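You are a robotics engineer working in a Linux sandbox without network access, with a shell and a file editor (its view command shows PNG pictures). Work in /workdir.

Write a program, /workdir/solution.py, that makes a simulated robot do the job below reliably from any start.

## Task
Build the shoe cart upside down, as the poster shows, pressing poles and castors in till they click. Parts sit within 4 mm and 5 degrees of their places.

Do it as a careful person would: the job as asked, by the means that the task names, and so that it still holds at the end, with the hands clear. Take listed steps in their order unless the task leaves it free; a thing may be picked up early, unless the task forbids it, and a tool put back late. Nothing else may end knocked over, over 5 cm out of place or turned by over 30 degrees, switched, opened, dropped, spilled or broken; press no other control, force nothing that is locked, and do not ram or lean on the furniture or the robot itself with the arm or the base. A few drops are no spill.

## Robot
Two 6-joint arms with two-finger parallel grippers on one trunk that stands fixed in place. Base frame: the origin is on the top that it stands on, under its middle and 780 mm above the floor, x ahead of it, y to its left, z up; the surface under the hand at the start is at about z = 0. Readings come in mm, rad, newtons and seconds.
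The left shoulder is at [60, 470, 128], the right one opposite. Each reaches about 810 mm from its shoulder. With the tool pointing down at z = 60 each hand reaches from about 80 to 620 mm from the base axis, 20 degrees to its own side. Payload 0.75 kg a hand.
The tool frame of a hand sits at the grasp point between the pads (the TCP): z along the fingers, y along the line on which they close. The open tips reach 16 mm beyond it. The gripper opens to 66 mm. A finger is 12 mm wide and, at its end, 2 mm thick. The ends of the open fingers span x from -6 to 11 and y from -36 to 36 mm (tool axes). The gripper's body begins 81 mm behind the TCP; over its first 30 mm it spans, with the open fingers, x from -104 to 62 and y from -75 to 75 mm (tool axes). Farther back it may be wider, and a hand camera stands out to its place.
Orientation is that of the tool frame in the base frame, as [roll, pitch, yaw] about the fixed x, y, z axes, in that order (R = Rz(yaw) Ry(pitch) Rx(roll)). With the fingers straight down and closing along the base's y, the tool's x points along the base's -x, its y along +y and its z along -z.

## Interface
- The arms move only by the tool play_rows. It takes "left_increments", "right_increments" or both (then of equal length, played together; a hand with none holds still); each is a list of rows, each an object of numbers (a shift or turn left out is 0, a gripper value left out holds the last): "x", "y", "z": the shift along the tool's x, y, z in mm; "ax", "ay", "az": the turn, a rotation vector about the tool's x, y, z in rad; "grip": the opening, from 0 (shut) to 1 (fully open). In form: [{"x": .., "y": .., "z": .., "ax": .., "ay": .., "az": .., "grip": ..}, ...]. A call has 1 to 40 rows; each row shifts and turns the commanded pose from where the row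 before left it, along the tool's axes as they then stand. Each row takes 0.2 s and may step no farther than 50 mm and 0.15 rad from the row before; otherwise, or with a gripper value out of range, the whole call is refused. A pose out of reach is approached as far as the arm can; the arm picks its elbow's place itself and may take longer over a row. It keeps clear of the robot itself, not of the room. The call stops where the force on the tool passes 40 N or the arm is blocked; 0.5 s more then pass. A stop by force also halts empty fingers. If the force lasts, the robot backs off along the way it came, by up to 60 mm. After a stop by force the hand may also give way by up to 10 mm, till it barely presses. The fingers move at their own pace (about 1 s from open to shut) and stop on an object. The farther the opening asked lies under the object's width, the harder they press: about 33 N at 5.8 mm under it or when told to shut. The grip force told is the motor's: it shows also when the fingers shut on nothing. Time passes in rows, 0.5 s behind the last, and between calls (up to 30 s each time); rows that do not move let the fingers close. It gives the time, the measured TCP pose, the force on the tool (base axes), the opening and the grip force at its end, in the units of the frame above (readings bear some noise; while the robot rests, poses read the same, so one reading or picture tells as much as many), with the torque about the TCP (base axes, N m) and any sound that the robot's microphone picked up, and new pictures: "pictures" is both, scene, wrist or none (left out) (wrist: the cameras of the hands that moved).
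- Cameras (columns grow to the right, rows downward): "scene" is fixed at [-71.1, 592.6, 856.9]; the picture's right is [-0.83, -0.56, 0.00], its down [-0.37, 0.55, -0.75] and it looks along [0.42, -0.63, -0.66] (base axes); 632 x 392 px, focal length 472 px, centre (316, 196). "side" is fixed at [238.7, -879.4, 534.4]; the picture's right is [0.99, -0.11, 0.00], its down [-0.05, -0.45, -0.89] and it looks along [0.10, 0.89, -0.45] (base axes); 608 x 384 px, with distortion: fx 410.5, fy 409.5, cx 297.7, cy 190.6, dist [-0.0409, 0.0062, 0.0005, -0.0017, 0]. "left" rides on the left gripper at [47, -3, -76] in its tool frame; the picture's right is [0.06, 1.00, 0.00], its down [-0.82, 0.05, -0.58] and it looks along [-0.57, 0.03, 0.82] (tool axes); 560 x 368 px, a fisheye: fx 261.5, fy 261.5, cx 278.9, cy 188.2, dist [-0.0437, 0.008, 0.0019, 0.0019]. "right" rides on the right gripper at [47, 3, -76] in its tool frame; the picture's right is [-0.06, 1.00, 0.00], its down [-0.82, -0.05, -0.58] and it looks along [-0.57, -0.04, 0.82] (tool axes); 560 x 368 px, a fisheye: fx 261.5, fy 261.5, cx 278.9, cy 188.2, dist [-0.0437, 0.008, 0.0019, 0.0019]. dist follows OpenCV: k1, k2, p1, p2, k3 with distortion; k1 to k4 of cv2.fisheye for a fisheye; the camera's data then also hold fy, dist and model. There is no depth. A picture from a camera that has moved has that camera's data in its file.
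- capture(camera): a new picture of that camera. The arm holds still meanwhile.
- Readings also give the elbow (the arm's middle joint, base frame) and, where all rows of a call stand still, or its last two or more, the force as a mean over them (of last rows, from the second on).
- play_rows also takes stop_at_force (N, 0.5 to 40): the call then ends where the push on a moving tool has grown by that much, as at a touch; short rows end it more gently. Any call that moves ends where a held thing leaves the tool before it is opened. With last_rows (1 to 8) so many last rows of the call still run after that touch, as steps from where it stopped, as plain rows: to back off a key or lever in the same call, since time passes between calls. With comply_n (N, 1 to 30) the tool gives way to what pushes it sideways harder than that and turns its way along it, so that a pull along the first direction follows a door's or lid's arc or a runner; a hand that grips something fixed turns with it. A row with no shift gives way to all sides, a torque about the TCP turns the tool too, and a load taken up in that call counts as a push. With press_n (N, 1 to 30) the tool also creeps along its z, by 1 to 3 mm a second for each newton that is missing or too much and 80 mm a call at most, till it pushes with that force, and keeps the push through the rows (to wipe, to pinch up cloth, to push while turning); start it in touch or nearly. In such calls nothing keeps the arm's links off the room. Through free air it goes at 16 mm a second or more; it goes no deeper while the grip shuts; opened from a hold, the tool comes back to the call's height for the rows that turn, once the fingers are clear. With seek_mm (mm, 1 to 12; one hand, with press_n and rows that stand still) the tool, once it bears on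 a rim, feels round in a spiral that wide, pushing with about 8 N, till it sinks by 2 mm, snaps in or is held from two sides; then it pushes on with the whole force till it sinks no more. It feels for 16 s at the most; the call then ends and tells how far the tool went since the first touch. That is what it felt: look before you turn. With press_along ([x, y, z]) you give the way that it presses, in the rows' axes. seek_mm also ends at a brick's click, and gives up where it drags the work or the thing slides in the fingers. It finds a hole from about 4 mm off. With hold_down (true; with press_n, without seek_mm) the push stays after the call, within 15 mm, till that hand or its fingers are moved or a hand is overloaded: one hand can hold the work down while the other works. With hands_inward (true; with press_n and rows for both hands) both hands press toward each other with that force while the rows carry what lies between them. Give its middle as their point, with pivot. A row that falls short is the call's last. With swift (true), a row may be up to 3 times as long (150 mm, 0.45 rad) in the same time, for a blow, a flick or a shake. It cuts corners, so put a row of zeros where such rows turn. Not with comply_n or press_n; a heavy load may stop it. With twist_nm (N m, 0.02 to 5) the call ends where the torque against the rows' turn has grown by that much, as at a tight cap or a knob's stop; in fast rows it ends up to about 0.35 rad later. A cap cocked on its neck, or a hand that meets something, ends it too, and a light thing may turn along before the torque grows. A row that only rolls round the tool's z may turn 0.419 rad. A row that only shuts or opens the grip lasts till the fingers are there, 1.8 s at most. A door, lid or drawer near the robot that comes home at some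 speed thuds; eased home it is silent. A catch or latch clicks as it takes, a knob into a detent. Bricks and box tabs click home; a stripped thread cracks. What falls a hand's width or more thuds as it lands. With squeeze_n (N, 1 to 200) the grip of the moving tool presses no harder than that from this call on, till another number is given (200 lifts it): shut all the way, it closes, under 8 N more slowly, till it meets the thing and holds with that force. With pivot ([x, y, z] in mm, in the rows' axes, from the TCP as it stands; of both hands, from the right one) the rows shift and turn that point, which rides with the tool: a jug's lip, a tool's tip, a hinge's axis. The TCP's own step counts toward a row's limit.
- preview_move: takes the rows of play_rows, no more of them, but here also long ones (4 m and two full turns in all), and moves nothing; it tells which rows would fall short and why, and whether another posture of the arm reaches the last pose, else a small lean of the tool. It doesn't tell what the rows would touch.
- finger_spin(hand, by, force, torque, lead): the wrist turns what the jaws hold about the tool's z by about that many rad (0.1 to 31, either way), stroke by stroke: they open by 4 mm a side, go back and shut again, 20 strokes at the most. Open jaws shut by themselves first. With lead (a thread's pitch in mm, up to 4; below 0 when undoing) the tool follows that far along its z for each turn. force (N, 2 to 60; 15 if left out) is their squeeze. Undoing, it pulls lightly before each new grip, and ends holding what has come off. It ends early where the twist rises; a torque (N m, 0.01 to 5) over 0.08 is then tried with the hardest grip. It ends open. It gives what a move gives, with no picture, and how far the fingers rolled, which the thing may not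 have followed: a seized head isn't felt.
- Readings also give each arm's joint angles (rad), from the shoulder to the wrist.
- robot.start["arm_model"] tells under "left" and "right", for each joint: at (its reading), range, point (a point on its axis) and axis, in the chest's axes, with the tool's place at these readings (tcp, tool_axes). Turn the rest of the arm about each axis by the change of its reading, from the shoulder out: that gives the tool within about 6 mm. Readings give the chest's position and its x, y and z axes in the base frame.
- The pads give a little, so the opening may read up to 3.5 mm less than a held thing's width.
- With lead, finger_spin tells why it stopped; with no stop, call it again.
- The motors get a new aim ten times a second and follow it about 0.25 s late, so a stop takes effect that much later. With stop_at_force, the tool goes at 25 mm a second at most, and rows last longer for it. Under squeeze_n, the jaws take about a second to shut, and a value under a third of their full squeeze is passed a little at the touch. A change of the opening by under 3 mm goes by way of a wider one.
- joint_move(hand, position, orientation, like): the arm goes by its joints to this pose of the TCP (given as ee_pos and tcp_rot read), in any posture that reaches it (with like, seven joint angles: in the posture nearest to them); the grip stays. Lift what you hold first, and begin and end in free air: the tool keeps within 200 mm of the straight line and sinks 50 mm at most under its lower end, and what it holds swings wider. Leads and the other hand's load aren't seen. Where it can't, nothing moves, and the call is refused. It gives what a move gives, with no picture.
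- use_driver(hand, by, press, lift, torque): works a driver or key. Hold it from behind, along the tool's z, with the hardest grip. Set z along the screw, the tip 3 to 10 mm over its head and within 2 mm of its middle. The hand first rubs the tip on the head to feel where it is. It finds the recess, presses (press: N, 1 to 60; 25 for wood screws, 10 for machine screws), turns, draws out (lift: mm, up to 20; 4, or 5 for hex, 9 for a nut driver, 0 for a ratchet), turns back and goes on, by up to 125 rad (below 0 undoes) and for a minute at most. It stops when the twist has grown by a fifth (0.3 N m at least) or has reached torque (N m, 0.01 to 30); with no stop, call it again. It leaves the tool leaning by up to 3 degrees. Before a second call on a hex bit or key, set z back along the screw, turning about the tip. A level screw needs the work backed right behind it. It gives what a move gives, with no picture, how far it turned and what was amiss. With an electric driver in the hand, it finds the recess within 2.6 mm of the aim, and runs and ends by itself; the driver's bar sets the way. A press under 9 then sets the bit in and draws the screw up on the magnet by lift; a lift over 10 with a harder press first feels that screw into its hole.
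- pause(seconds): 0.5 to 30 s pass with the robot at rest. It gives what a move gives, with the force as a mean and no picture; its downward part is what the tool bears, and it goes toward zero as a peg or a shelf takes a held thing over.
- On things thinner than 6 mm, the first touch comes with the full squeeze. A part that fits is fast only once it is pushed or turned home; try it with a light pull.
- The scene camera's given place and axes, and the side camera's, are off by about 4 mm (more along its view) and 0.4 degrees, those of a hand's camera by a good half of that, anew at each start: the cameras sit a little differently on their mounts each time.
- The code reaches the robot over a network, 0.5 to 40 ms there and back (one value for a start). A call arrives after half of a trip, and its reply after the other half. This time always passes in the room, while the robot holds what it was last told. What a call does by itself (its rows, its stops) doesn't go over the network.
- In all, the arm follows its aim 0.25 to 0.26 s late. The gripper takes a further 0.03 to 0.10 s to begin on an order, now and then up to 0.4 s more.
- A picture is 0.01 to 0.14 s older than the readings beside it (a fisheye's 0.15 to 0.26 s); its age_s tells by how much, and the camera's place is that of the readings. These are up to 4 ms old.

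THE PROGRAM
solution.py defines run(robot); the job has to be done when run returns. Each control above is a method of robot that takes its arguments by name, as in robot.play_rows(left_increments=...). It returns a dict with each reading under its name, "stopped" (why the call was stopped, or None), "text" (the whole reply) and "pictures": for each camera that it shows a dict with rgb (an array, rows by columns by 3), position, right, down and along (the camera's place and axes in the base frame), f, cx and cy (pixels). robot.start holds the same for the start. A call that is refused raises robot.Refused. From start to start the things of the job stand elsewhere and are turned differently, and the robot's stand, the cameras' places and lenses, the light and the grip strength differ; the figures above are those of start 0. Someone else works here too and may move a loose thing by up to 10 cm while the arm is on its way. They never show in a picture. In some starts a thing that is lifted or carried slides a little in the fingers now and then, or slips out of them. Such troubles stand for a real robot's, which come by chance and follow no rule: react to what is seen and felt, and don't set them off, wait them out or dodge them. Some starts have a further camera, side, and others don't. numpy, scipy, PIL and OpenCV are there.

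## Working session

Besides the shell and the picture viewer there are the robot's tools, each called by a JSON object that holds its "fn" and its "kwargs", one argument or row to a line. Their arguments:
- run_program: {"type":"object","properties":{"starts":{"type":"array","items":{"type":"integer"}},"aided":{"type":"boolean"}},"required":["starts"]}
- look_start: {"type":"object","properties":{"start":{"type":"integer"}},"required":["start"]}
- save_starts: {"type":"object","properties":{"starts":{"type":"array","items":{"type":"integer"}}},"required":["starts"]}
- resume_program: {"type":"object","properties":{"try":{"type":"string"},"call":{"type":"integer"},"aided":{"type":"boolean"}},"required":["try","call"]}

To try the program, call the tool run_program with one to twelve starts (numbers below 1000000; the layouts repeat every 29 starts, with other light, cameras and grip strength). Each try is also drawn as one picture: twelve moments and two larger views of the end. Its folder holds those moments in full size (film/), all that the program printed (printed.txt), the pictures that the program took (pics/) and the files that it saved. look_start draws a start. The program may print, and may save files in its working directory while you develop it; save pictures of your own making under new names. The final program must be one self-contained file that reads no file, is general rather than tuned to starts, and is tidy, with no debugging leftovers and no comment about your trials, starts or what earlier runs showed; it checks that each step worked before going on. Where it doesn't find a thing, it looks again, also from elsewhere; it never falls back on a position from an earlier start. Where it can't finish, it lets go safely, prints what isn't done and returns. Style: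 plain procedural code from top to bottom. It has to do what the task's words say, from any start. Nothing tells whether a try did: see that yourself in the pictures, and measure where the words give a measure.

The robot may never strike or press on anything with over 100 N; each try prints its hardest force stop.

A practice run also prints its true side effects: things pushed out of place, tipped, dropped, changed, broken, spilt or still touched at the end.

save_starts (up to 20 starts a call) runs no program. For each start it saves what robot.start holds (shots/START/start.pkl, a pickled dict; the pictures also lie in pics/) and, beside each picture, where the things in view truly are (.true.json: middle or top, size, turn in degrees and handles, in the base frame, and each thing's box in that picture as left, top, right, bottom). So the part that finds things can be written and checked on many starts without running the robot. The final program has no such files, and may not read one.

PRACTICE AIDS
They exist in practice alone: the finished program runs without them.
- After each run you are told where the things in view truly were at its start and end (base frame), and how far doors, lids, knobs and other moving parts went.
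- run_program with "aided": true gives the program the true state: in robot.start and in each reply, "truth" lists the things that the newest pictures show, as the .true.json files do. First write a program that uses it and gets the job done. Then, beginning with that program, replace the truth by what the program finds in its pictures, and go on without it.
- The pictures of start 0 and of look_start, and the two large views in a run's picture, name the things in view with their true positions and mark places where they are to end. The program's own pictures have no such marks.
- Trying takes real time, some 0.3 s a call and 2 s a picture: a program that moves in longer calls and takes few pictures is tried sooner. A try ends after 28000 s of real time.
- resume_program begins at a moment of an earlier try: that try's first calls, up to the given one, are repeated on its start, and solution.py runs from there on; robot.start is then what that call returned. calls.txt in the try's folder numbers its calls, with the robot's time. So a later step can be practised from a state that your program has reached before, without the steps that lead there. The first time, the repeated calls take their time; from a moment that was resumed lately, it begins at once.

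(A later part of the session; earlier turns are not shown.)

```bash
cd /workdir; cat src/40* src/50*
```

```text
# ---------------------------------------------------------------- what stands where

WEIGHT = {"blue shelf": 4, "pole": .6, "sleeve": .1, "castor": .3}  # N
MIDDLE = {"white shelf": 17, "blue shelf": 17, "pole": 154, "sleeve": 17, "castor": 40, "rack": 0}
FIXTURES = [(MAST, np.eye(4))] + [(ARM_BASE, SHOULDER[hand]) for hand in OTHER]


def new_part(kind, pose):
    """A part's pose is given in the frame of what it is on: the table, the cart or a hand."""
    part = Record(kind=kind, on="table", pose=pose, corner=None, inspected=False, misses=0)
    S.parts.append(part)
    return part


def place_of(part):
    if part.on == "table":
        return part.pose
    return (S.white.pose if part.on == "cart" else tool(part.on)) @ part.pose


def middle_of(part):
    return (place_of(part) @ shift(z=MIDDLE[part.kind]))[:3, 3]


def body(part):
    return SHAPES[part.kind], place_of(part)


def hand_bodies(T, gap):
    return [(finger_shape(round(gap)), T), (PALM, T)]


def arm_bodies(hand, q=None):
    q = S.q[hand] if q is None else q
    upper, fore, _ = links(hand, q)
    return [(UPPER_ARM, upper), (FOREARM, fore)] + hand_bodies(true_pose(hand, q), opening(hand))


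def blocks_of(bodies):
    return [moved(T, one) for form, T in bodies for one in form.blocks]


def cart_core():
    """A block that keeps the arms from reaching through the cart, unless a part has fallen into it."""
    core = [moved(S.white.pose, block((-120, 120), (-50, 50), (0, 268)))]
    inside = any(clearance(np.r_[middle_of(p), 55][None], core) < 0
                 for p in S.parts if p.on == "table" and p.kind in DRUMS)
    return [] if inside else core


def built_cart():
    """The blocks of the poles and the blue shelf as they will stand."""
    bodies = [(SHAPES["pole"], S.white.pose @ shift(x, y, SEAT["pole"])) for x, y in SOCKETS]
    return blocks_of(bodies + [(SHAPES["blue shelf"], S.white.pose @ shift(z=SEAT["blue shelf"]))]) + cart_core()


def obstacles(hand=None, but=None):
    """The blocks that an arm has to keep clear of; with no hand named, the arms are left out."""
    bodies = FIXTURES + (arm_bodies(OTHER[hand]) if hand else [])
    bodies += [body(part) for part in S.parts if part is not but
               and (part.on not in OTHER or part.on == OTHER.get(hand))]
    return ROOM + blocks_of(bodies) + (cart_core() if S.blue.on == "cart" else [])


def clearance(balls, blocks, far=40):
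    """For each set of balls, its least distance from the blocks, told up to far."""
    flat = balls.reshape(-1, 4).T.astype(np.float32)
    least = np.full(flat.shape[1], far, np.float32)
    reach = flat[3] + far
    for T, half, corner in blocks:
        extent = np.abs(T[:3, :3]) @ (half + [corner, corner, 0])
        near = np.flatnonzero(np.abs(flat[1] - np.float32(T[1, 3])) - reach < extent[1])
        for k in (2, 0):
            near = near[np.abs(flat[k, near] - T[k, 3]) - reach[near] < extent[k]]
        if len(near):
            x, y, z = np.abs(T[:3, :3].T @ (flat[:3, near] - T[:3, 3:])) - half[:, None]
            side = np.hypot(x.clip(0), y.clip(0)) + np.maximum(x, y).clip(None, 0) - corner
            distance = np.hypot(side.clip(0), z.clip(0)) + np.maximum(side, z).clip(None, 0)
            least[near] = np.minimum(least[near], distance - flat[3, near])
    return least.reshape(balls.shape[:-1]).min(-1)


def balls_at(form, T, pad=0):
    centres = apply(T, form.balls[:, :3])
    return np.concatenate([centres, 0 * centres[..., :1] + form.balls[:, 3:] + pad], -1)


def forearm_clearance(hand, q, kind, pose):
    """The room between the forearm and a part that its hand holds at that pose."""
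    _, fore, T = links(hand, q)
    return clearance(balls_at(SHAPES[kind], inv(fore) @ T @ pose), FOREARM.blocks)


def arm_clearance(hand, q, gap, blocks, load=None, in_transit=False):
    """The room round an arm at q. Only in transit must fingers and load stay over the clutter."""
    upper, fore, _ = links(hand, q)
    T = true_pose(hand, q)
    clutter = [moved(shift(z=S.clutter_height if in_transit else 18), ROOM[0])] + SIDE_CLUTTER
    bulk = [balls_at(UPPER_ARM, upper, 6), balls_at(FOREARM, fore, 6), balls_at(PALM, T, 6)]
    fine = [balls_at(finger_shape(round(gap)), T)]
    fine += [balls_at(SHAPES[load.kind], T @ load.pose)] if load else []
    room = np.minimum(clearance(np.concatenate(bulk, -2), blocks + clutter),
                      clearance(np.concatenate(fine, -2), blocks + clutter * in_transit))
    return np.minimum(room, forearm_clearance(hand, q, load.kind, load.pose)) if load else room


# ---------------------------------------------------------------- paths

JOINT_SCALE = np.array([550, 550, 450, 220, 260, 130])  # roughly how far the hand sweeps, mm / rad


def sweep(a, b):
    return norm((a - b) * JOINT_SCALE, axis=-1)


def route(hand, goal, margin):
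    """Postures that lead to the goal with the margin kept, or None. Two random trees are grown."""
    blocks, start = obstacles(hand), S.q[hand].copy()

    def room(q):
        return arm_clearance(hand, q, opening(hand), blocks, S.held[hand], True)

    ends = np.array([start, goal])
    room_at_ends = room(ends) - 1.5

    def free_part(a, b):
        """The postures from a toward b that are free, and whether they get there."""
        q = np.linspace(a, b, int(sweep(a, b) / margin) + 2)[1:]
        needed = (room_at_ends + .12 * sweep(q[:, None], ends)).min(1).clip(None, margin)
        count = np.r_[room(q) >= needed, False].argmin()
        return q[:count], count == len(q)

    def grow(tree, target, length):
        k = sweep(np.array([branch[-1] for branch in tree]), target).argmin()
        root = tree[k][-1]
        share = min(1, length / max(sweep(root, target), 1e-6))
        q, arrived = free_part(root, root + (target - root) * share)
        if len(q):
            tree.append(tree[k] + [q[-1]])
        return len(q) > 0, arrived

    trees, path = ([[start]], [[goal]]), None
    for k in range(900):
        near, far = trees[k % 2], trees[1 - k % 2]
        centre = ends[S.random.integers(2)] if k % 3 else REST
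        sample = np.clip(centre + S.random.normal(size=6) * [.4, .4, .4, .8, .6, .8], LOW, HIGH)
        if (k == 0 or grow(near, sample, 220)[0]) and grow(far, near[-1][-1], np.inf)[1]:
            path = trees[0][-1] + trees[1][-1][-2::-1]
            break
    for _ in range(30 if path else 0):
        if len(path) < 3:
            break
        i, j = sorted(S.random.choice(len(path) - 1, 2, replace=False))
        a, b = (path[k] + (path[k + 1] - path[k]) * S.random.random() for k in (i, j))
        if free_part(path[i], path[j + 1])[1]:
            path = path[:i + 1] + path[j + 1:]
        elif free_part(a, b)[1]:
            path = path[:i + 1] + [a, b] + path[j + 1:]
    return path and path[1:]


# ---------------------------------------------------------------- moving the arms

def read_joints(hand):
    return np.delete(np.array(S.reply[hand + "_joint angles"], float), 2)


def opening(hand):
    return S.reply[hand + "_finger_gap"]


def call(control, **arguments):
    """Use a control of the robot, and keep track of the joints within their backlash."""
    try:
        reply = getattr(S.robot, control)(**arguments)
    except S.robot.Refused as refusal:
        raise Trouble(f"{control} was refused: {refusal}")
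    S.reply = {**S.reply, **reply}
    S.clicks += "snap" in reply["text"] or "click" in reply["text"]
    for hand in OTHER:
        q = read_joints(hand)
        S.q[hand] = np.clip(S.q[hand], q - BACKLASH, q + BACKLASH)
    return reply


def take_up(hand):
    """Command the joints to where they are, so that the commanded posture is known."""
    q = read_joints(hand)
    S.command[hand], S.trim[hand] = q + lead(hand, q, 0), np.zeros(6)
    T = read_pose(hand, S.command[hand])
    call("joint_move", hand=hand, position=T[:3, 3].tolist(),
         orientation=Rotation.from_matrix(T[:3, :3]).as_euler("xyz").tolist(),
         like=np.insert(S.command[hand], 2, 0).tolist())


def drive(hand, commands, pace):
    """Lead the command through the given postures, by about pace mm a row."""
    way = [S.command[hand]]
    for q in commands:
        probe = read_pose(hand, np.linspace(way[-1], q, 9))
        moves = 8 * untwist(inv(probe[:-1]) @ probe[1:])
        count = max(norm(moves[:, :3], axis=1).max() / pace, np.abs(q - way[-1]).max() / .16,
                    norm(moves[:, 3:], axis=1).max() / min(.13, pace / 200))
        way += list(np.linspace(way[-1], q, int(count) + 2)[1:])
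    poses = read_pose(hand, np.array(way))
    rows = [dict(zip(("x", "y", "z", "ax", "ay", "az"), row))
            for row in untwist(inv(poses[:-1]) @ poses[1:]).tolist()]
    for first in range(0, len(rows), 40):
        reply = call("play_rows", **{hand + "_increments": rows[first:first + 40]})
        if reply["stopped"]:
            take_up(hand)
            raise Trouble(f"the {hand} arm stopped: {reply['stopped']}")
    S.command[hand] = way[-1]


def follow(hand, path, pace):
    """Take the joints through the postures, leading them by what weight and friction take."""
    way = np.vstack([S.q[hand], path])
    signs = np.clip(np.diff(way, axis=0) / .002, -1, 1)
    drive(hand, [q + lead(hand, q, sign) + S.trim[hand] for q, sign in zip(path, signs)], pace)
    last_run = np.zeros(6)
    for q in way:
        last_run = np.where(np.abs(way[-1] - q) > .012, np.sign(way[-1] - q), last_run)
    turned = (last_run != 0) & (last_run * (way[-1] - way[0]) < .012)
    S.q[hand] = np.where(turned, read_joints(hand) - last_run * BACKLASH, S.q[hand])


def within_limits(q):
    """Whether the joints can go there at a pinch."""
    return np.all((q > LOW - .09) & (q < HIGH + .07))


def reach(hand, T):
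    q = posture(hand, T)[0]
    if not within_limits(q):
        raise Trouble(f"out of the {hand} arm's reach")
    return q


def travel(hand, goal):
    """Go to a posture, round all that is in the way."""
    if sweep(S.q[hand], goal) > 8:
        path = route(hand, goal, S.margin) or route(hand, goal, S.margin / 2)
        if not path:
            raise Trouble(f"no way for the {hand} arm")
        S.trim[hand] = np.zeros(6)
        follow(hand, path, 30 if S.held[hand] else 42)


def straight_way(start, poses, pace):
    """Poses about pace apart on the straight ways from the start through the given ones."""
    way = [start]
    for T in np.reshape(poses, (-1, 4, 4)):
        count = int(norm(untwist(inv(way[-1]) @ T) * [1, 1, 1, 150, 150, 150]) / pace) + 1
        way += list(between(way[-1], T, np.arange(1, count + 1) / count))
    return np.array(way[1:])


def glide(hand, poses, pace):
    """Go straight to a tool pose, or through several."""
    way = reach(hand, straight_way(tool(hand), poses, pace))
    if np.abs(np.diff(np.vstack([S.q[hand], way]), axis=0)).max() > 1:
        raise Trouble(f"the {hand} wrist cannot turn that way")
    follow(hand, way, 1.5 * pace)


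def settle(hand, q, way, levers, tolerance):
    """Bring the joints just to q. They stick, so those whose errors count, by their levers,
    are tried again and again, each with a short run in its way."""
    tried = np.zeros(6, bool)
    for k in range(6):
        shares = levers * (q - S.q[hand])[:, None]
        if norm(shares.sum(0)) < tolerance * (1 + k / 5):
            break
        again = norm(shares, axis=1) > min(tolerance, norm(shares, axis=1).max()) / 2
        S.trim[hand] = np.clip(S.trim[hand] + .75 * (again & tried) * (q - S.q[hand]), -.03, .03)
        for sign, goal in ((-1, q - way * 2 / JOINT_SCALE), (1, q)):
            command = goal + lead(hand, q, sign * way) + S.trim[hand]
            drive(hand, [np.where(again, command, S.command[hand])], 8)
        tried |= again


def relax(hand):
    """Command the arm to where it is, so that it neither pushes nor pulls."""
    drive(hand, [S.q[hand] + lead(hand, S.q[hand], 0) + S.trim[hand]], 8)


def set_fingers(hand, gap):
    call("play_rows", **{hand + "_increments": [{"grip": float(np.clip(gap / 66, 0, 1))}]})


def rest(hand):
    travel(hand, REST)
    if not S.held[hand] and opening(hand) < 60:
        set_fingers(hand, 66)
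```

```bash
cd /workdir; cat src/60* src/70*
```

```text
# ---------------------------------------------------------------- pictures

def project(lens, points):
    """Pixels of points that are given in the camera's frame."""
    x, y, z = np.moveaxis(points, -1, 0)
    k = lens.get("dist")
    if lens.get("model") == "fisheye":
        radius = np.hypot(x, y) + 1e-9
        angle = np.arctan2(radius, z)
        scale = angle * np.polyval([*k[::-1], 1], angle * angle) / radius
        u, v = x * scale, y * scale
    else:
        u, v = (np.clip(a / np.maximum(z, 1), -1.3, 1.3) for a in (x, y))
        if k is not None:
            square = u * u + v * v
            scale = np.polyval([k[4], k[1], k[0], 1], square)
            u, v = (u * scale + 2 * k[2] * u * v + k[3] * (square + 2 * u * u),
                    v * scale + 2 * k[3] * u * v + k[2] * (square + 2 * v * v))
    return np.stack([lens["cx"] + lens["f"] * u, lens["cy"] + lens.get("fy", lens["f"]) * v], -1)


def sample(image, pixels):
    """The image's values between its pixels; 0 outside it."""
    flat = pixels.reshape(-1, 2).astype(np.float32)
    table = np.pad(flat, ((0, 512 - len(flat) % 512), (0, 0))).reshape(-1, 512, 2)
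    values = cv2.remap(image, table, None, cv2.INTER_LINEAR).reshape((-1,) + image.shape[2:])
    return values[:len(flat)].reshape(pixels.shape[:-1] + image.shape[2:])


def blur(image, sigma):
    return cv2.GaussianBlur(image, (0, 0), sigma)


def camera_pose(picture):
    u, _, v = np.linalg.svd(np.array([picture[k] for k in ("right", "down", "along")]).T)
    return frame(u @ v, picture["position"])


def silhouette(lens, solids, T, grow):
    """Where solids at the camera-frame pose T lie in the picture."""
    mask = np.zeros(lens["rgb"].shape[:2], np.uint8)
    share = np.linspace(0, 1, 5)[:, None, None]
    for solid in solids:
        points = solid.edges[:, 0] * share + solid.edges[:, 1] * (1 - share)
        pixels = project(lens, apply(T, points.reshape(-1, 3)))
        cv2.fillConvexPoly(mask, cv2.convexHull(pixels.round().astype(np.int32)), 1)
    return cv2.dilate(mask, cv2.getStructuringElement(cv2.MORPH_ELLIPSE, (2 * grow + 1,) * 2)) > 0


def free_area(hand, gap, tips_free=False):
    """The part of a hand camera's picture that shows neither its fingers nor the lens's rim."""
    lens, area = S.lenses[hand], np.zeros(S.lenses[hand]["rgb"].shape[:2], np.float32)
    rows, columns = np.indices(area.shape)
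    area[3:-3, 3:-3] = (np.hypot(columns - lens["cx"], rows - lens["cy"]) <= 272)[3:-3, 3:-3]
    fingers = finger_shape(round(gap)).solids[2 * tips_free:]
    return area * ~silhouette(lens, fingers, inv(S.mount[hand]), 12 if tips_free else 4)


def share_in_view(hand, gap, points):
    """How plainly the hand's camera sees points that are given in its frame, on the average."""
    return sample(blur(free_area(hand, gap), 6), project(S.lenses[hand], points)).mean(-1)


def make_view(camera, picture, tips_free=False):
    """A picture made ready for fitting, with the camera's pose and the arms that may hide things."""
    rgb = blur(picture["rgb"].astype(np.float32), .7)
    red, green, blue = np.moveaxis(rgb, -1, 0)
    hues = blur(np.dstack([2 * (red - blue), 3 * green - 1.5 * (red + blue)]), .7)
    view = Record(camera=camera, lens=picture, features=np.dstack([rgb.mean(2), hues]),
                  tints=np.log(rgb + 8) @ np.float32([[1 / 3, 1, -.5], [1 / 3, 0, 1], [1 / 3, -1, -.5]]),
                  level=blur(rgb.mean(2), 4) + 25, fields={}, usable=np.zeros(red.shape, np.float32),
                  pose=camera_pose(picture), spread=np.array([4, 4, 6, .007, .007, .007]),
                  arms=[b for hand in OTHER if hand != camera for b in arm_bodies(hand)])
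    view.usable[3:-3, 3:-3] = 1
    if camera in OTHER:
        view.q, view.pose = S.q[camera].copy(), tool(camera) @ S.mount[camera]
        view.spread = np.array([2, 2, 2, .008, .008, .008])
        view.usable = free_area(camera, opening(camera), tips_free)
    dx, dy = (cv2.Sobel(view.features, -1, *d) / 8 / view.level[..., None] for d in ((1, 0), (0, 1)))
    xx, xy, yy = (blur((a * b).sum(2), 1.2) * view.usable for a, b in ((dx, dx), (dx, dy), (dy, dy)))
    view.grain = np.dstack([xx - yy, 2 * xy]) / (xx + yy + .03 ** 2)[..., None]
    return view


def take(*cameras):
    """New views, taken once the arms have come to rest."""
    call("pause", seconds=.5)
    return [make_view(c, call("capture", camera=c)["pictures"][c]) for c in cameras]


def likeness(view, colour):
    """How much each pixel has the colour, from 0 to 1."""
    if colour not in view.fields:
        tints = np.maximum(view.tints - S.white_tint[view.camera], [DARKEST, -9, -9])
        view.fields[colour] = np.exp(-.3 * np.float32(((tints - colour[0]) / colour[1]) ** 2).sum(2) ** 1.5)
    return view.fields[colour]


def edge_field(view, colour, softness):
    """For each pixel the grain of the picture's edges, and the way in which the colour ends."""
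    if (colour, softness) not in view.fields:
        like = blur(likeness(view, colour), 1.2)
        fall = np.dstack([-.35 * cv2.Sobel(like, -1, *d) * view.usable for d in ((1, 0), (0, 1))])
        view.fields[colour, softness] = blur(np.dstack([view.grain, fall]), softness)
    return view.fields[colour, softness]


# ---------------------------------------------------------------- fitting shapes to edges

def hidden(bodies, eye, points):
    """Which of the points have one of the bodies between them and the eye."""
    result = np.zeros(len(points), bool)
    length = norm(points - eye, axis=1)
    rays = (points - eye) / length[:, None]
    for form, T in bodies:
        origin, local = (eye - T[:3, 3]) @ T[:3, :3], rays @ T[:3, :3]
        for solid in form.solids:
            middle = solid.middle - origin
            near = np.flatnonzero(middle @ middle - (local @ middle) ** 2 < solid.radius ** 2)
            if len(near):
                slope = local[near] @ solid.planes[:, :3].T + 1e-9
                depth = -(solid.planes[:, :3] @ origin + solid.planes[:, 3] + .15) / slope
                enter = np.where(slope < 0, depth, 0).max(1)
                leave = np.where(slope > 0, depth, np.inf).min(1)
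                result[near] |= (enter < leave) & (enter < length[near] - 1)
    return result


def contour(form, eye):
    """Points on the shape's edges that face the eye, and the steps along them, anticlockwise."""
    pieces = [form.lines[(unit(eye - form.lines[:, 0]) * form.lines[:, 2]).sum(1) > .12, :2]]
    for solid in form.solids:
        one, two = (((eye - solid.edges[:, 0]) * solid.edges[:, k]).sum(1) > 0 for k in (2, 3))
        ends = solid.edges[(one != two) | (one & two & solid.crease), :2]
        inward = (np.cross(ends[:, 1] - ends[:, 0], eye - ends[:, 0]) * (solid.middle - ends[:, 0])).sum(1)
        pieces.append(np.where(inward[:, None, None] < 0, ends, ends[:, ::-1]))
    a, b = np.vstack(pieces).transpose(1, 0, 2)
    count = np.maximum(1, np.round(norm(b - a, axis=1) / form.step)).astype(int)
    k = np.repeat(np.arange(len(a)), count)
    along = ((b - a) / count[:, None])[k]
    return a[k] + along * (np.arange(len(k)) - (np.cumsum(count) - count)[k] + .5)[:, None], along


def edges(view, camera, bodies, others):
    """The bodies' edge points that the camera sees: in space, in the picture, normals, weights."""
    eye, points, along = camera[:3, 3], [], []
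    for form, T in bodies:
        p, a = contour(form, (eye - T[:3, 3]) @ T[:3, :3])
        points.append(apply(T, p))
        along.append(a @ T[:3, :3].T)
    points, along = np.vstack(points), np.vstack(along)
    local = apply(inv(camera), points)
    pixels = project(view.lens, local)
    tangent = (project(view.lens, local + .02 * along @ camera[:3, :3]) - pixels) * 50
    seen = (sample(view.usable, pixels) > .9) & (local[:, 2] > 5) & (norm(tangent, axis=1) > .2)
    seen[seen] = ~hidden(bodies + others + view.arms, eye, points[seen])
    return (points[seen], pixels[seen], unit(tangent[seen])[:, ::-1] * [-1, 1],
            np.minimum(norm(tangent[seen], axis=1) / 4, 1))


def nearest_edge(view, pixels, normals, span):
    """How far along each normal the picture has an edge, and how clear that is."""
    offsets = steps(-span - 1.5, span + 1.5, .5)
    line = pixels[:, None] + normals[:, None] * offsets[:, None]
    side = normals[:, None, ::-1] * [1, -1]
    values = sum(sample(view.features, line + k * side) for k in (-1, 0, 1)) / 3
    slope = norm(values[:, 4:] - values[:, :-4], axis=2) / 2
    slope *= (sample(view.usable, line[:, 2:-2]) > .9) / (sample(view.level, pixels)[:, None] + 1e-3)
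    before, here, after, offsets = slope[:, :-2], slope[:, 1:-1], slope[:, 2:], offsets[3:-3]
    peak = (here >= before) & (here > after) & (here > .012)
    best = (peak * here / (here + .08) * np.exp(-1.4 * (offsets / span) ** 2)).argmax(1)
    a, b, c, found = (m[np.arange(len(best)), best] for m in (before, here, after, peak))
    offset = offsets[best] + .25 * (a - c) / np.minimum(a - 2 * b + c, -1e-6)
    return found * offset, found * b / (b + .04)


def thing(parts, pivot, spread, pose=None):
    """Parts that move as one in a fit, about the pivot and by about the spread along its axes."""
    move = np.eye(4) if pose is None else pose @ inv(place_of(parts[0]))
    return Record(parts=parts, pose=pivot, spread=np.array(spread, float),
                  bodies=[(SHAPES[p.kind], inv(pivot) @ move @ place_of(p)) for p in parts])


def placed(item, pose):
    return [(form, pose @ T) for form, T in item.bodies]


def bystanders(things):
    """The bodies that are not being fitted, but may hide those that are."""
    fitted = {id(part) for item in things for part in item.parts}
    return [body(part) for part in S.parts if id(part) not in fitted]


def fit(views, things, spans=(6, 4, 3, 2, 2)):
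    """Adjust the cameras and the things together till the things' edges lie on the pictures'.

    Gives the cameras' and the things' new poses, each first part's pose, how much of each thing's
    outline was found (and, by view, found and expected) and the covariance of the adjustments.
    """
    items, n, others = views + things, len(views), bystanders(things)
    spread = np.array([item.spread for item in items])
    x, prior = np.zeros(spread.size), np.eye(spread.size)
    poses, tally = np.array([item.pose for item in items]), np.zeros((n, len(things), 2))
    for span in spans:
        rows, bodies = [], [placed(item, T) for item, T in zip(things, poses[n:])]
        for i, j in np.ndindex(n, len(things)):
            view, rest_of = views[i], sum(bodies[:j] + bodies[j + 1:], others)
            points, pixels, normals, weight = edges(view, poses[i], bodies[j], rest_of)
            offset, clear = nearest_edge(view, pixels, normals, span)
            tally[i, j] = weight @ (clear * np.exp(-offset ** 2 / 2)), weight.sum()
            local = apply(inv(poses[i]), points)
            nudged = project(view.lens, local[:, None] + .01 * np.eye(3)) - pixels[:, None]
            pull = (nudged * normals[:, None]).sum(2) * 100 @ poses[i, :3, :3].T
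            slopes = np.zeros((len(points),) + spread.shape)
            for k, sign in ((i, -1), (n + j, 1)):
                moment = np.cross(points - poses[k, :3, 3], pull)
                slopes[:, k] = sign * np.c_[pull @ poses[k, :3, :3], moment @ poses[k, :3, :3]]
            rows.append(((slopes * spread).reshape(len(points), x.size), offset, weight * clear))
        slopes, offset, weight = (np.concatenate(column) for column in zip(*rows))
        change = 0 * x
        for scale in np.maximum(span / np.array([1, 2, 3.5, 3.5]), .6):
            trust = weight / ((1 + ((offset - slopes @ change) / scale) ** 2) * (1 + span / 4)) ** 2
            information = slopes.T @ (slopes * trust[:, None]) + prior
            change = np.linalg.solve(information, slopes.T @ (trust * offset) - x)
        x, poses = x + change, poses @ twist(change.reshape(-1, 6) * spread)
    found, expected = tally.sum(0).T
    return Record(cameras=poses[:n], poses=poses[n:], tally=tally, effort=x @ x,
                  places=[T @ item.bodies[0][1] for item, T in zip(things, poses[n:])],
                  scores=found / (expected + 3),
                  covariance=inv(information) * np.outer(spread, spread))


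def agreement(views, item, moves, softness=.1, count=100):
    """How well the thing's outline suits edges and colours after each of the given small moves."""
    total, weights = np.zeros(len(moves)), 3
    bodies, others = placed(item, item.pose), bystanders([item])
    for view, colour in product(views, {form.colour: None for form, _ in bodies}):
        own = [b for b in bodies if b[0].colour == colour]
        points, _, normals, weight = edges(view, view.pose, own, bodies + others)
        some = slice(None, None, len(points) // count + 1)
        x, y = normals[some].T
        pixels = project(view.lens, apply(inv(view.pose) @ moves, points[some]))
        field = sample(edge_field(view, colour, softness), pixels)
        expected = np.c_[x * x - y * y, 2 * x * y, x, y] * weight[some, None] * some.step
        total += field.reshape(len(moves), -1) @ expected.ravel()
        weights += weight.sum()
    return total / weights


def about(pivot, offsets):
    """Moves by the given shifts and turns in the pivot's frame."""
    return pivot @ twist(offsets) @ inv(pivot)


def aligned(view, item, span):
    """The view with its hand turned at the wrist, by up to span, so that it best suits the thing."""
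    turns = grid([0], [0], [0], *[steps(-span, span, .011)] * 2, steps(-span, span, .02))
    wrist = backed(view.pose @ inv(S.mount[view.camera]), HAND_LENGTH)
    moves = about(frame(view.pose[:3, :3], wrist[:3, 3]), turns[norm(turns, axis=1) <= span])
    best = moves[agreement([view], item, moves, 2.5).argmax()]
    return Record(**{**vars(view), "pose": inv(best) @ view.pose})


def search(views, item, company=(), seeds=3):
    """The best fit of a thing that may lie off by its whole spread, along with other things."""
    offsets = np.zeros((1, 6))
    for scale, softness in ((1, 2.5), (.35, 1.2), (.12, .1)):
        parents = offsets[np.arange(1000) % len(offsets)]
        tries = np.vstack([offsets, parents + S.random.normal(size=(1000, 6)) * item.spread * scale])
        merit = agreement(views, item, about(item.pose, tries), softness)
        merit -= .002 * ((tries / item.spread) ** 2).sum(1)
        offsets = []
        while len(offsets) < 12 and merit.max() > -np.inf:
            offsets.append(tries[merit.argmax()])
            merit[norm((tries - offsets[-1]) / item.spread, axis=1) < scale + .2] = -np.inf
        offsets = np.array(offsets)
    starts = [item] + [Record(**{**vars(item), "pose": item.pose @ twist(x)}) for x in offsets[:seeds]]
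    return max((fit(views, [start, *company]) for start in starts), key=lambda f: f.scores.sum())


# ---------------------------------------------------------------- choosing where to look from

def look_at(hand, point, distance, elevations=(50, 90), unlike=(), show=None, novelty=None, avoid=()):
    """Bring a hand's camera to where it sees the point, from another side than the given eyes
    and clear of the bodies to avoid. Gives the view, or None."""
    n, draw = 5000, S.random.uniform
    show = point + grid(*[(-20, 20)] * 3) if show is None else show
    lengths = distance * draw(.85, 1.5, n)
    T = (at(point) @ rz(draw(-np.pi, np.pi, n)) @ ry(np.pi / 2 + draw(*elevations, n) * DEG)
         @ shift(z=-lengths) @ rz(draw(-np.pi, np.pi, n)) @ rx(draw(-12, 12, n) * DEG)
         @ ry(draw(12, 50, n) * DEG) @ at(-S.mount[hand][:3, 3]))
    q, possible = posture(hand, T)
    q, cameras, lengths = q[possible], T[possible] @ S.mount[hand], lengths[possible]
    eyes = cameras[:, :3, 3]
    cost = 2.5 * lengths / distance + .5 * strain(q) + sweep(q, S.q[hand]) / 900
    cost += 6 * (1 - share_in_view(hand, opening(hand), apply(inv(cameras), show)))
    cost += novelty(q) if novelty else 0
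    for eye in unlike:
        cost += 3 * (unit(eyes - point) @ unit(eye - point)) ** 2
    best, blocks = [], obstacles(hand) + blocks_of(avoid)
    for some in np.array_split(cost.argsort(), 5):
        if len(best) < 25 and len(some):
            room = arm_clearance(hand, q[some], opening(hand), blocks, S.held[hand], True)
            best = [*best, *some[room > S.margin]][:25]
    screens = FIXTURES + arm_bodies(OTHER[hand])
    screens += [body(p) for p in S.parts if norm(middle_of(p) - point) > 30]
    probes = point + 11 * np.vstack([np.eye(3)[:2], -np.eye(3)[:2], [0, 0, 0]])
    best.sort(key=lambda k: cost[k] + 3 * hidden(screens, eyes[k], probes).mean())
    for k in best[:3]:
        try:
            travel(hand, q[k])
            return take(hand)[0]
        except Trouble as trouble:
            print("looking from elsewhere:", trouble)
    return None


# ---------------------------------------------------------------- finding things by colour

# How each kind looks from above as it lies: heights, half length, half width, free margin.
FOOTPRINT = {"white shelf": ((24,), 180, 115, 15), "blue shelf": ((24,), 180, 115, 15),
             "pole": ((10, 28), 130, 7, 12), "sleeve": ((14, 25, 36), 11, 11, 14),
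             "castor": ((26, 44, 62), 18, 18, 18)}
CELL = 3
TABLE_X, TABLE_Y = steps(21, 750, CELL), steps(-621, 621, CELL)


def open_area(view):
    """The picture's parts that show neither its rim nor an arm nor what stands up from the cart."""
    if "open" not in view.fields:
        screens = view.arms + [body(p) for p in S.parts if p.on == "cart" and p is not S.blue]
        masks = [silhouette(view.lens, form.solids, inv(view.pose) @ T, 2) for form, T in screens]
        view.fields["open"] = view.usable * ~np.any(masks, 0)
    return view.fields["open"]


def tints_at(view, points):
    pixels = project(view.lens, apply(inv(view.pose), points))
    return sample(view.tints, pixels)[sample(open_area(view), pixels) > .9]


def colour_at(view, colour, points):
    pixels = project(view.lens, apply(inv(view.pose), points))
    return sample(likeness(view, colour) * open_area(view), pixels)


def guess_white(view):
    """Tell from the table's wood how white will look to this camera."""
    tints = tints_at(view, grid(TABLE_X[30:-10:4], TABLE_Y[::4], [0]))
    wood = tints[tints[:, 1] >= np.percentile(tints[:, 1], 60)]
    S.white_tint[view.camera] = np.median(wood, 0) - WOOD[0]


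def learn_white(views):
    """Note how the white shelf looks in one camera's views."""
    deck = apply(S.white.pose, grid(steps(-140, 140, 20), steps(-80, 40, 20), [20]))
    S.white_tint[views[0].camera] = np.median(np.vstack([tints_at(v, deck) for v in views]), 0)


def colour_plan(colour, views, height):
    """How much the level at that height has the colour, seen from above."""
    points = grid(TABLE_X, TABLE_Y, [height]).reshape(len(TABLE_X), len(TABLE_Y), 3)
    total, weights = 3e-10, 1e-9
    for view in views:
        pixels = project(view.lens, apply(inv(view.pose), points))
        rays = points - view.pose[:3, 3]
        sharpness = view.lens["f"] * rays[..., 2] / (rays ** 2).sum(2)
        weight = sample(open_area(view), pixels) * sharpness ** 4
        total, weights = total + weight * sample(likeness(view, colour), pixels), weights + weight
    return np.float32(total / weights)


def spots(kind, views, count, known=(), floor=0):
    """Places, with a heading, where the floor has a patch like that kind, off the known blocks.
    The floor is the table, or else the fitted blue shelf at the height given."""
    heights, length, width, margin = FOOTPRINT[kind]
    heights = floor + np.array(heights)
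    cells, count_out = grid(TABLE_X, TABLE_Y, [24]), int((np.hypot(length, width) + margin) / CELL)
    side = CELL * steps(-count_out, count_out, 1)
    plans = [colour_plan(SHAPES[kind].colour, views, height) for height in heights]
    response, best = np.zeros(len(cells)), np.zeros((len(cells), 2))
    for yaw in steps(-90, 88, 2) * DEG if length > width else [0]:
        x, y, _ = np.abs(apply(rz(-yaw), grid(side, side, [0]))).T.reshape(3, len(side), -1)
        out = np.maximum(x - length, y - width) if length > width else np.hypot(x, y) - width
        inside, around = out <= 0, (out > margin / 3) & (out < margin)
        kernel = inside / inside.sum() - around / around.sum()
        for height, plan in zip(heights, plans):
            here = cv2.filter2D(plan, -1, kernel, borderType=cv2.BORDER_CONSTANT).ravel()
            best[here > response], response = (height, yaw), np.maximum(here, response)
    cells[:, 2], result = best[:, 0], []
    response[clearance(np.c_[cells, 0 * response][:, None], known) < 5] = 0
    if floor and kind in DRUMS:
        response[(np.abs(apply(inv(S.white.pose), cells)[:, :2]) > (180, 115)).any(1)] = 0
    while len(result) < count and response.max() > .12:
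        result.append(at(cells[response.argmax()]) @ rz(best[response.argmax(), 1]))
        x, y, _ = np.abs(apply(inv(result[-1]), cells)).T
        response[(x < length + margin) & (y < width + margin)] = 0
    return result


def held_still(view):
    return Record(**{**vars(view), "spread": view.spread / 50})


def find_shelf(shelf, views):
    """Find a shelf on the table. It is level, unless it would then run into the other one."""
    other, fits = blocks_of([body(S.blue if shelf is S.white else S.white)]), []
    for spot in spots(shelf.kind, views, 2):
        pose = raised(spot, -spot[2, 3])
        found = search(views, thing([shelf], pose, (8, 8, .5, .002, .002, .03), pose))
        if shelf is S.blue and clearance(balls_at(SHAPES[shelf.kind], found.places[0]), other) < -6:
            pose = raised(found.places[0], 14)
            found = search(views, thing([shelf], pose, (8, 8, 3, .08, .04, .03), pose))
        fits.append(found)
    best = max(fits, key=lambda f: f.tally[..., 0].sum(), default=None)
    if not best or best.scores[0] < .35:
        return False
    shelf.pose = best.places[0]
    return True


def find_cart(base, views):
    """Find the white shelf with all that is fitted to it, by its uppermost shelf."""
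    kind, floor = ("blue shelf", SEAT["blue shelf"]) if S.blue.on == "cart" else (base.kind, 0)
    parts = [base] + [p for p in S.parts if p.on == "cart"]
    poses = [base.pose] + [raised(spot, -spot[2, 3]) for spot in spots(kind, views, 2, floor=floor)]
    best = max((search(views, thing(parts, T, (8, 8, 2, .002, .002, .03), T)) for T in poses),
               key=lambda f: f.tally[..., 0].sum())
    if best.scores[0] > .4:
        base.pose = best.places[0]
    return best.scores[0] > .4


def with_pose(view, pose):
    return Record(**{**vars(view), "pose": pose})


def lone(part, form, pose, spread=(6, .2)):
    """A shape at a pose that stands for the part in a fit."""
    return Record(parts=[part], pose=pose, spread=np.repeat(spread, 3), bodies=[(form, np.eye(4))])


def find_drum(part, spot, views):
    """The best fits of a small part's main cylinder near the spot, whichever way it points."""
    drum, guesses = DRUMS[part.kind][0], []
    shifts = grid(steps(-16, 16, 2), steps(-16, 16, 2), (-12, 0, 12))
    tilts = (0, 1), (90, 10), (18, 6), (36, 12), (54, 16), (72, 18)
    for tilt, count in tilts[:2] if (part.kind, part.on) == ("sleeve", "table") else tilts:
        for yaw in np.arange(count) * (180 if tilt == 90 else 360) / count:
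            item = lone(part, drum, at(spot) @ rz(yaw * DEG) @ ry(tilt * DEG))
            merit, offsets = 0, []
            for view in views:
                moves = shifts @ view.pose[:3, :3].T
                suits = agreement([view], item, at(moves), 1.8, 60) - (norm(moves, axis=1) / 90) ** 2
                merit, offsets = merit + suits.max(), offsets + [moves[suits.argmax()]]
            guesses.append((merit, item.pose, np.array(offsets)))
    fits = []
    for _, pose, offsets in sorted(guesses, key=lambda g: -g[0])[:4]:
        rays = [unit(spot + offset - view.pose[:3, 3]) for offset, view in zip(offsets, views)]
        across = np.array([np.eye(3) - .85 * np.outer(ray, ray) for ray in rays])
        common = np.linalg.solve(across.sum(0), np.einsum("nij,nj->i", across, offsets))
        shifted = [with_pose(view, at(a @ (common - offset)) @ view.pose)
                   for view, a, offset in zip(views, across, offsets)]
        fits.append(judged(shifted, lone(part, drum, at(common) @ pose), (5, 4, 3)))
    return sorted(fits, key=lambda f: -f.merit)


def coverage(views, form, pose):
    """How much of its colour a shape covers, less what it covers of others, per view in cm^2."""
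    total = 0
    for view in views:
        local = inv(view.pose) @ pose
        if ("cover", form.colour) not in view.fields:
            like = likeness(view, form.colour)
            view.fields["cover", form.colour] = np.clip(5 * like - 1, -1, 1) * open_area(view)
        inside = silhouette(view.lens, form.solids[:3], local, 0)
        pixel = norm(apply(local, [form.solids[0].middle])) / view.lens["f"]
        total += view.fields["cover", form.colour][inside].sum() * pixel ** 2
    return total / 100 / len(views)


def judged(views, item, spans=(5, 4, 3, 2, 2)):
    """A fit of one thing, with the adjusted views and a merit that counts edges and colour."""
    found = fit(views, [item], spans)
    found.views = [with_pose(view, T) for view, T in zip(views, found.cameras)]
    suits = agreement(found.views, with_pose(item, found.poses[0]), np.eye(4)[None])[0]
    found.merit = (found.scores[0] + suits) / 2
    return found


def loose(part, pose, slack=6, turn=.15):
    """A part that may lie off the pose every way."""
    spread = {"pole": (slack, slack, 2 * slack, turn / 3, turn / 3, 1e-4),
              "sleeve": (slack, slack, slack, turn, turn, 1e-4)}.get(part.kind, np.repeat([slack, turn], 3))
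    return thing([part], pose @ shift(z=MIDDLE[part.kind]), spread, pose)


def recognise(part, spot, views):
    """The best fit of a small part however it lies near the spot, and its lead over other poses."""
    form, inside, fits = SHAPES[part.kind], DRUMS[part.kind][1], []
    for drum in find_drum(part, spot, views)[:2]:
        turns = grid((0, 180), steps(0, 345, 15)) * DEG if part.kind == "castor" else np.zeros((1, 2))
        poses = drum.poses[0] @ rx(turns[:, 0]) @ rz(turns[:, 1]) @ inv(inside)
        suits = np.array([coverage(drum.views, form, T) - 9 * (T[2, 3] < -10) for T in poses])
        fits += [judged(drum.views, loose(part, T)) for T in poses[(-suits).argsort()[:8]]]
    outline = np.array([f.tally[..., 1].sum() + 1 for f in fits])
    ranks = np.array([(f.merit - .4) * length / outline.mean() + coverage(f.views, form, f.places[0]) / 20
                      for f, length in zip(fits, outline)])
    best = fits[ranks.argmax()]
    unlike = [norm(untwist(inv(best.places[0]) @ f.places[0])[3:]) > 25 * DEG for f in fits]
    best.lead = ranks.max() - ranks[unlike].max(initial=0) if part.kind == "castor" else 1
    return best


def find_pole(pole, spot, views):
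    """The best fit of a pole that is seen at the spot, at any height. Its tip is at the dark end."""
    tip, spread = grid([0], [0], steps(265, 305, 5)), (3, 3, 10, .015, .015, 1e-4)
    ray = spot[:3, 3] - min((view.pose[:3, 3] for view in views), key=lambda eye: norm(eye - spot[:3, 3]))
    fits = []
    for height, way in product(FOOTPRINT["pole"][0], (1, -1)):
        pose = at(ray * (height - spot[2, 3]) / ray[2]) @ spot @ ry(way * 90 * DEG) @ shift(z=-130)
        found = search(views, thing([pole], pose @ shift(z=154), spread, pose), seeds=1)
        fits.append(judged(views, thing([pole], found.poses[0], spread, found.places[0]), (2, 2)))
        points = apply(found.places[0], tip)
        dark = np.array([(colour_at(v, BLACK, points).sum(), len(tints_at(v, points))) for v in views]).sum(0)
        fits[-1].merit += .4 * (dark[0] + .5) / (dark[1] + 2) - .4
    return max(fits, key=lambda f: f.merit)
```

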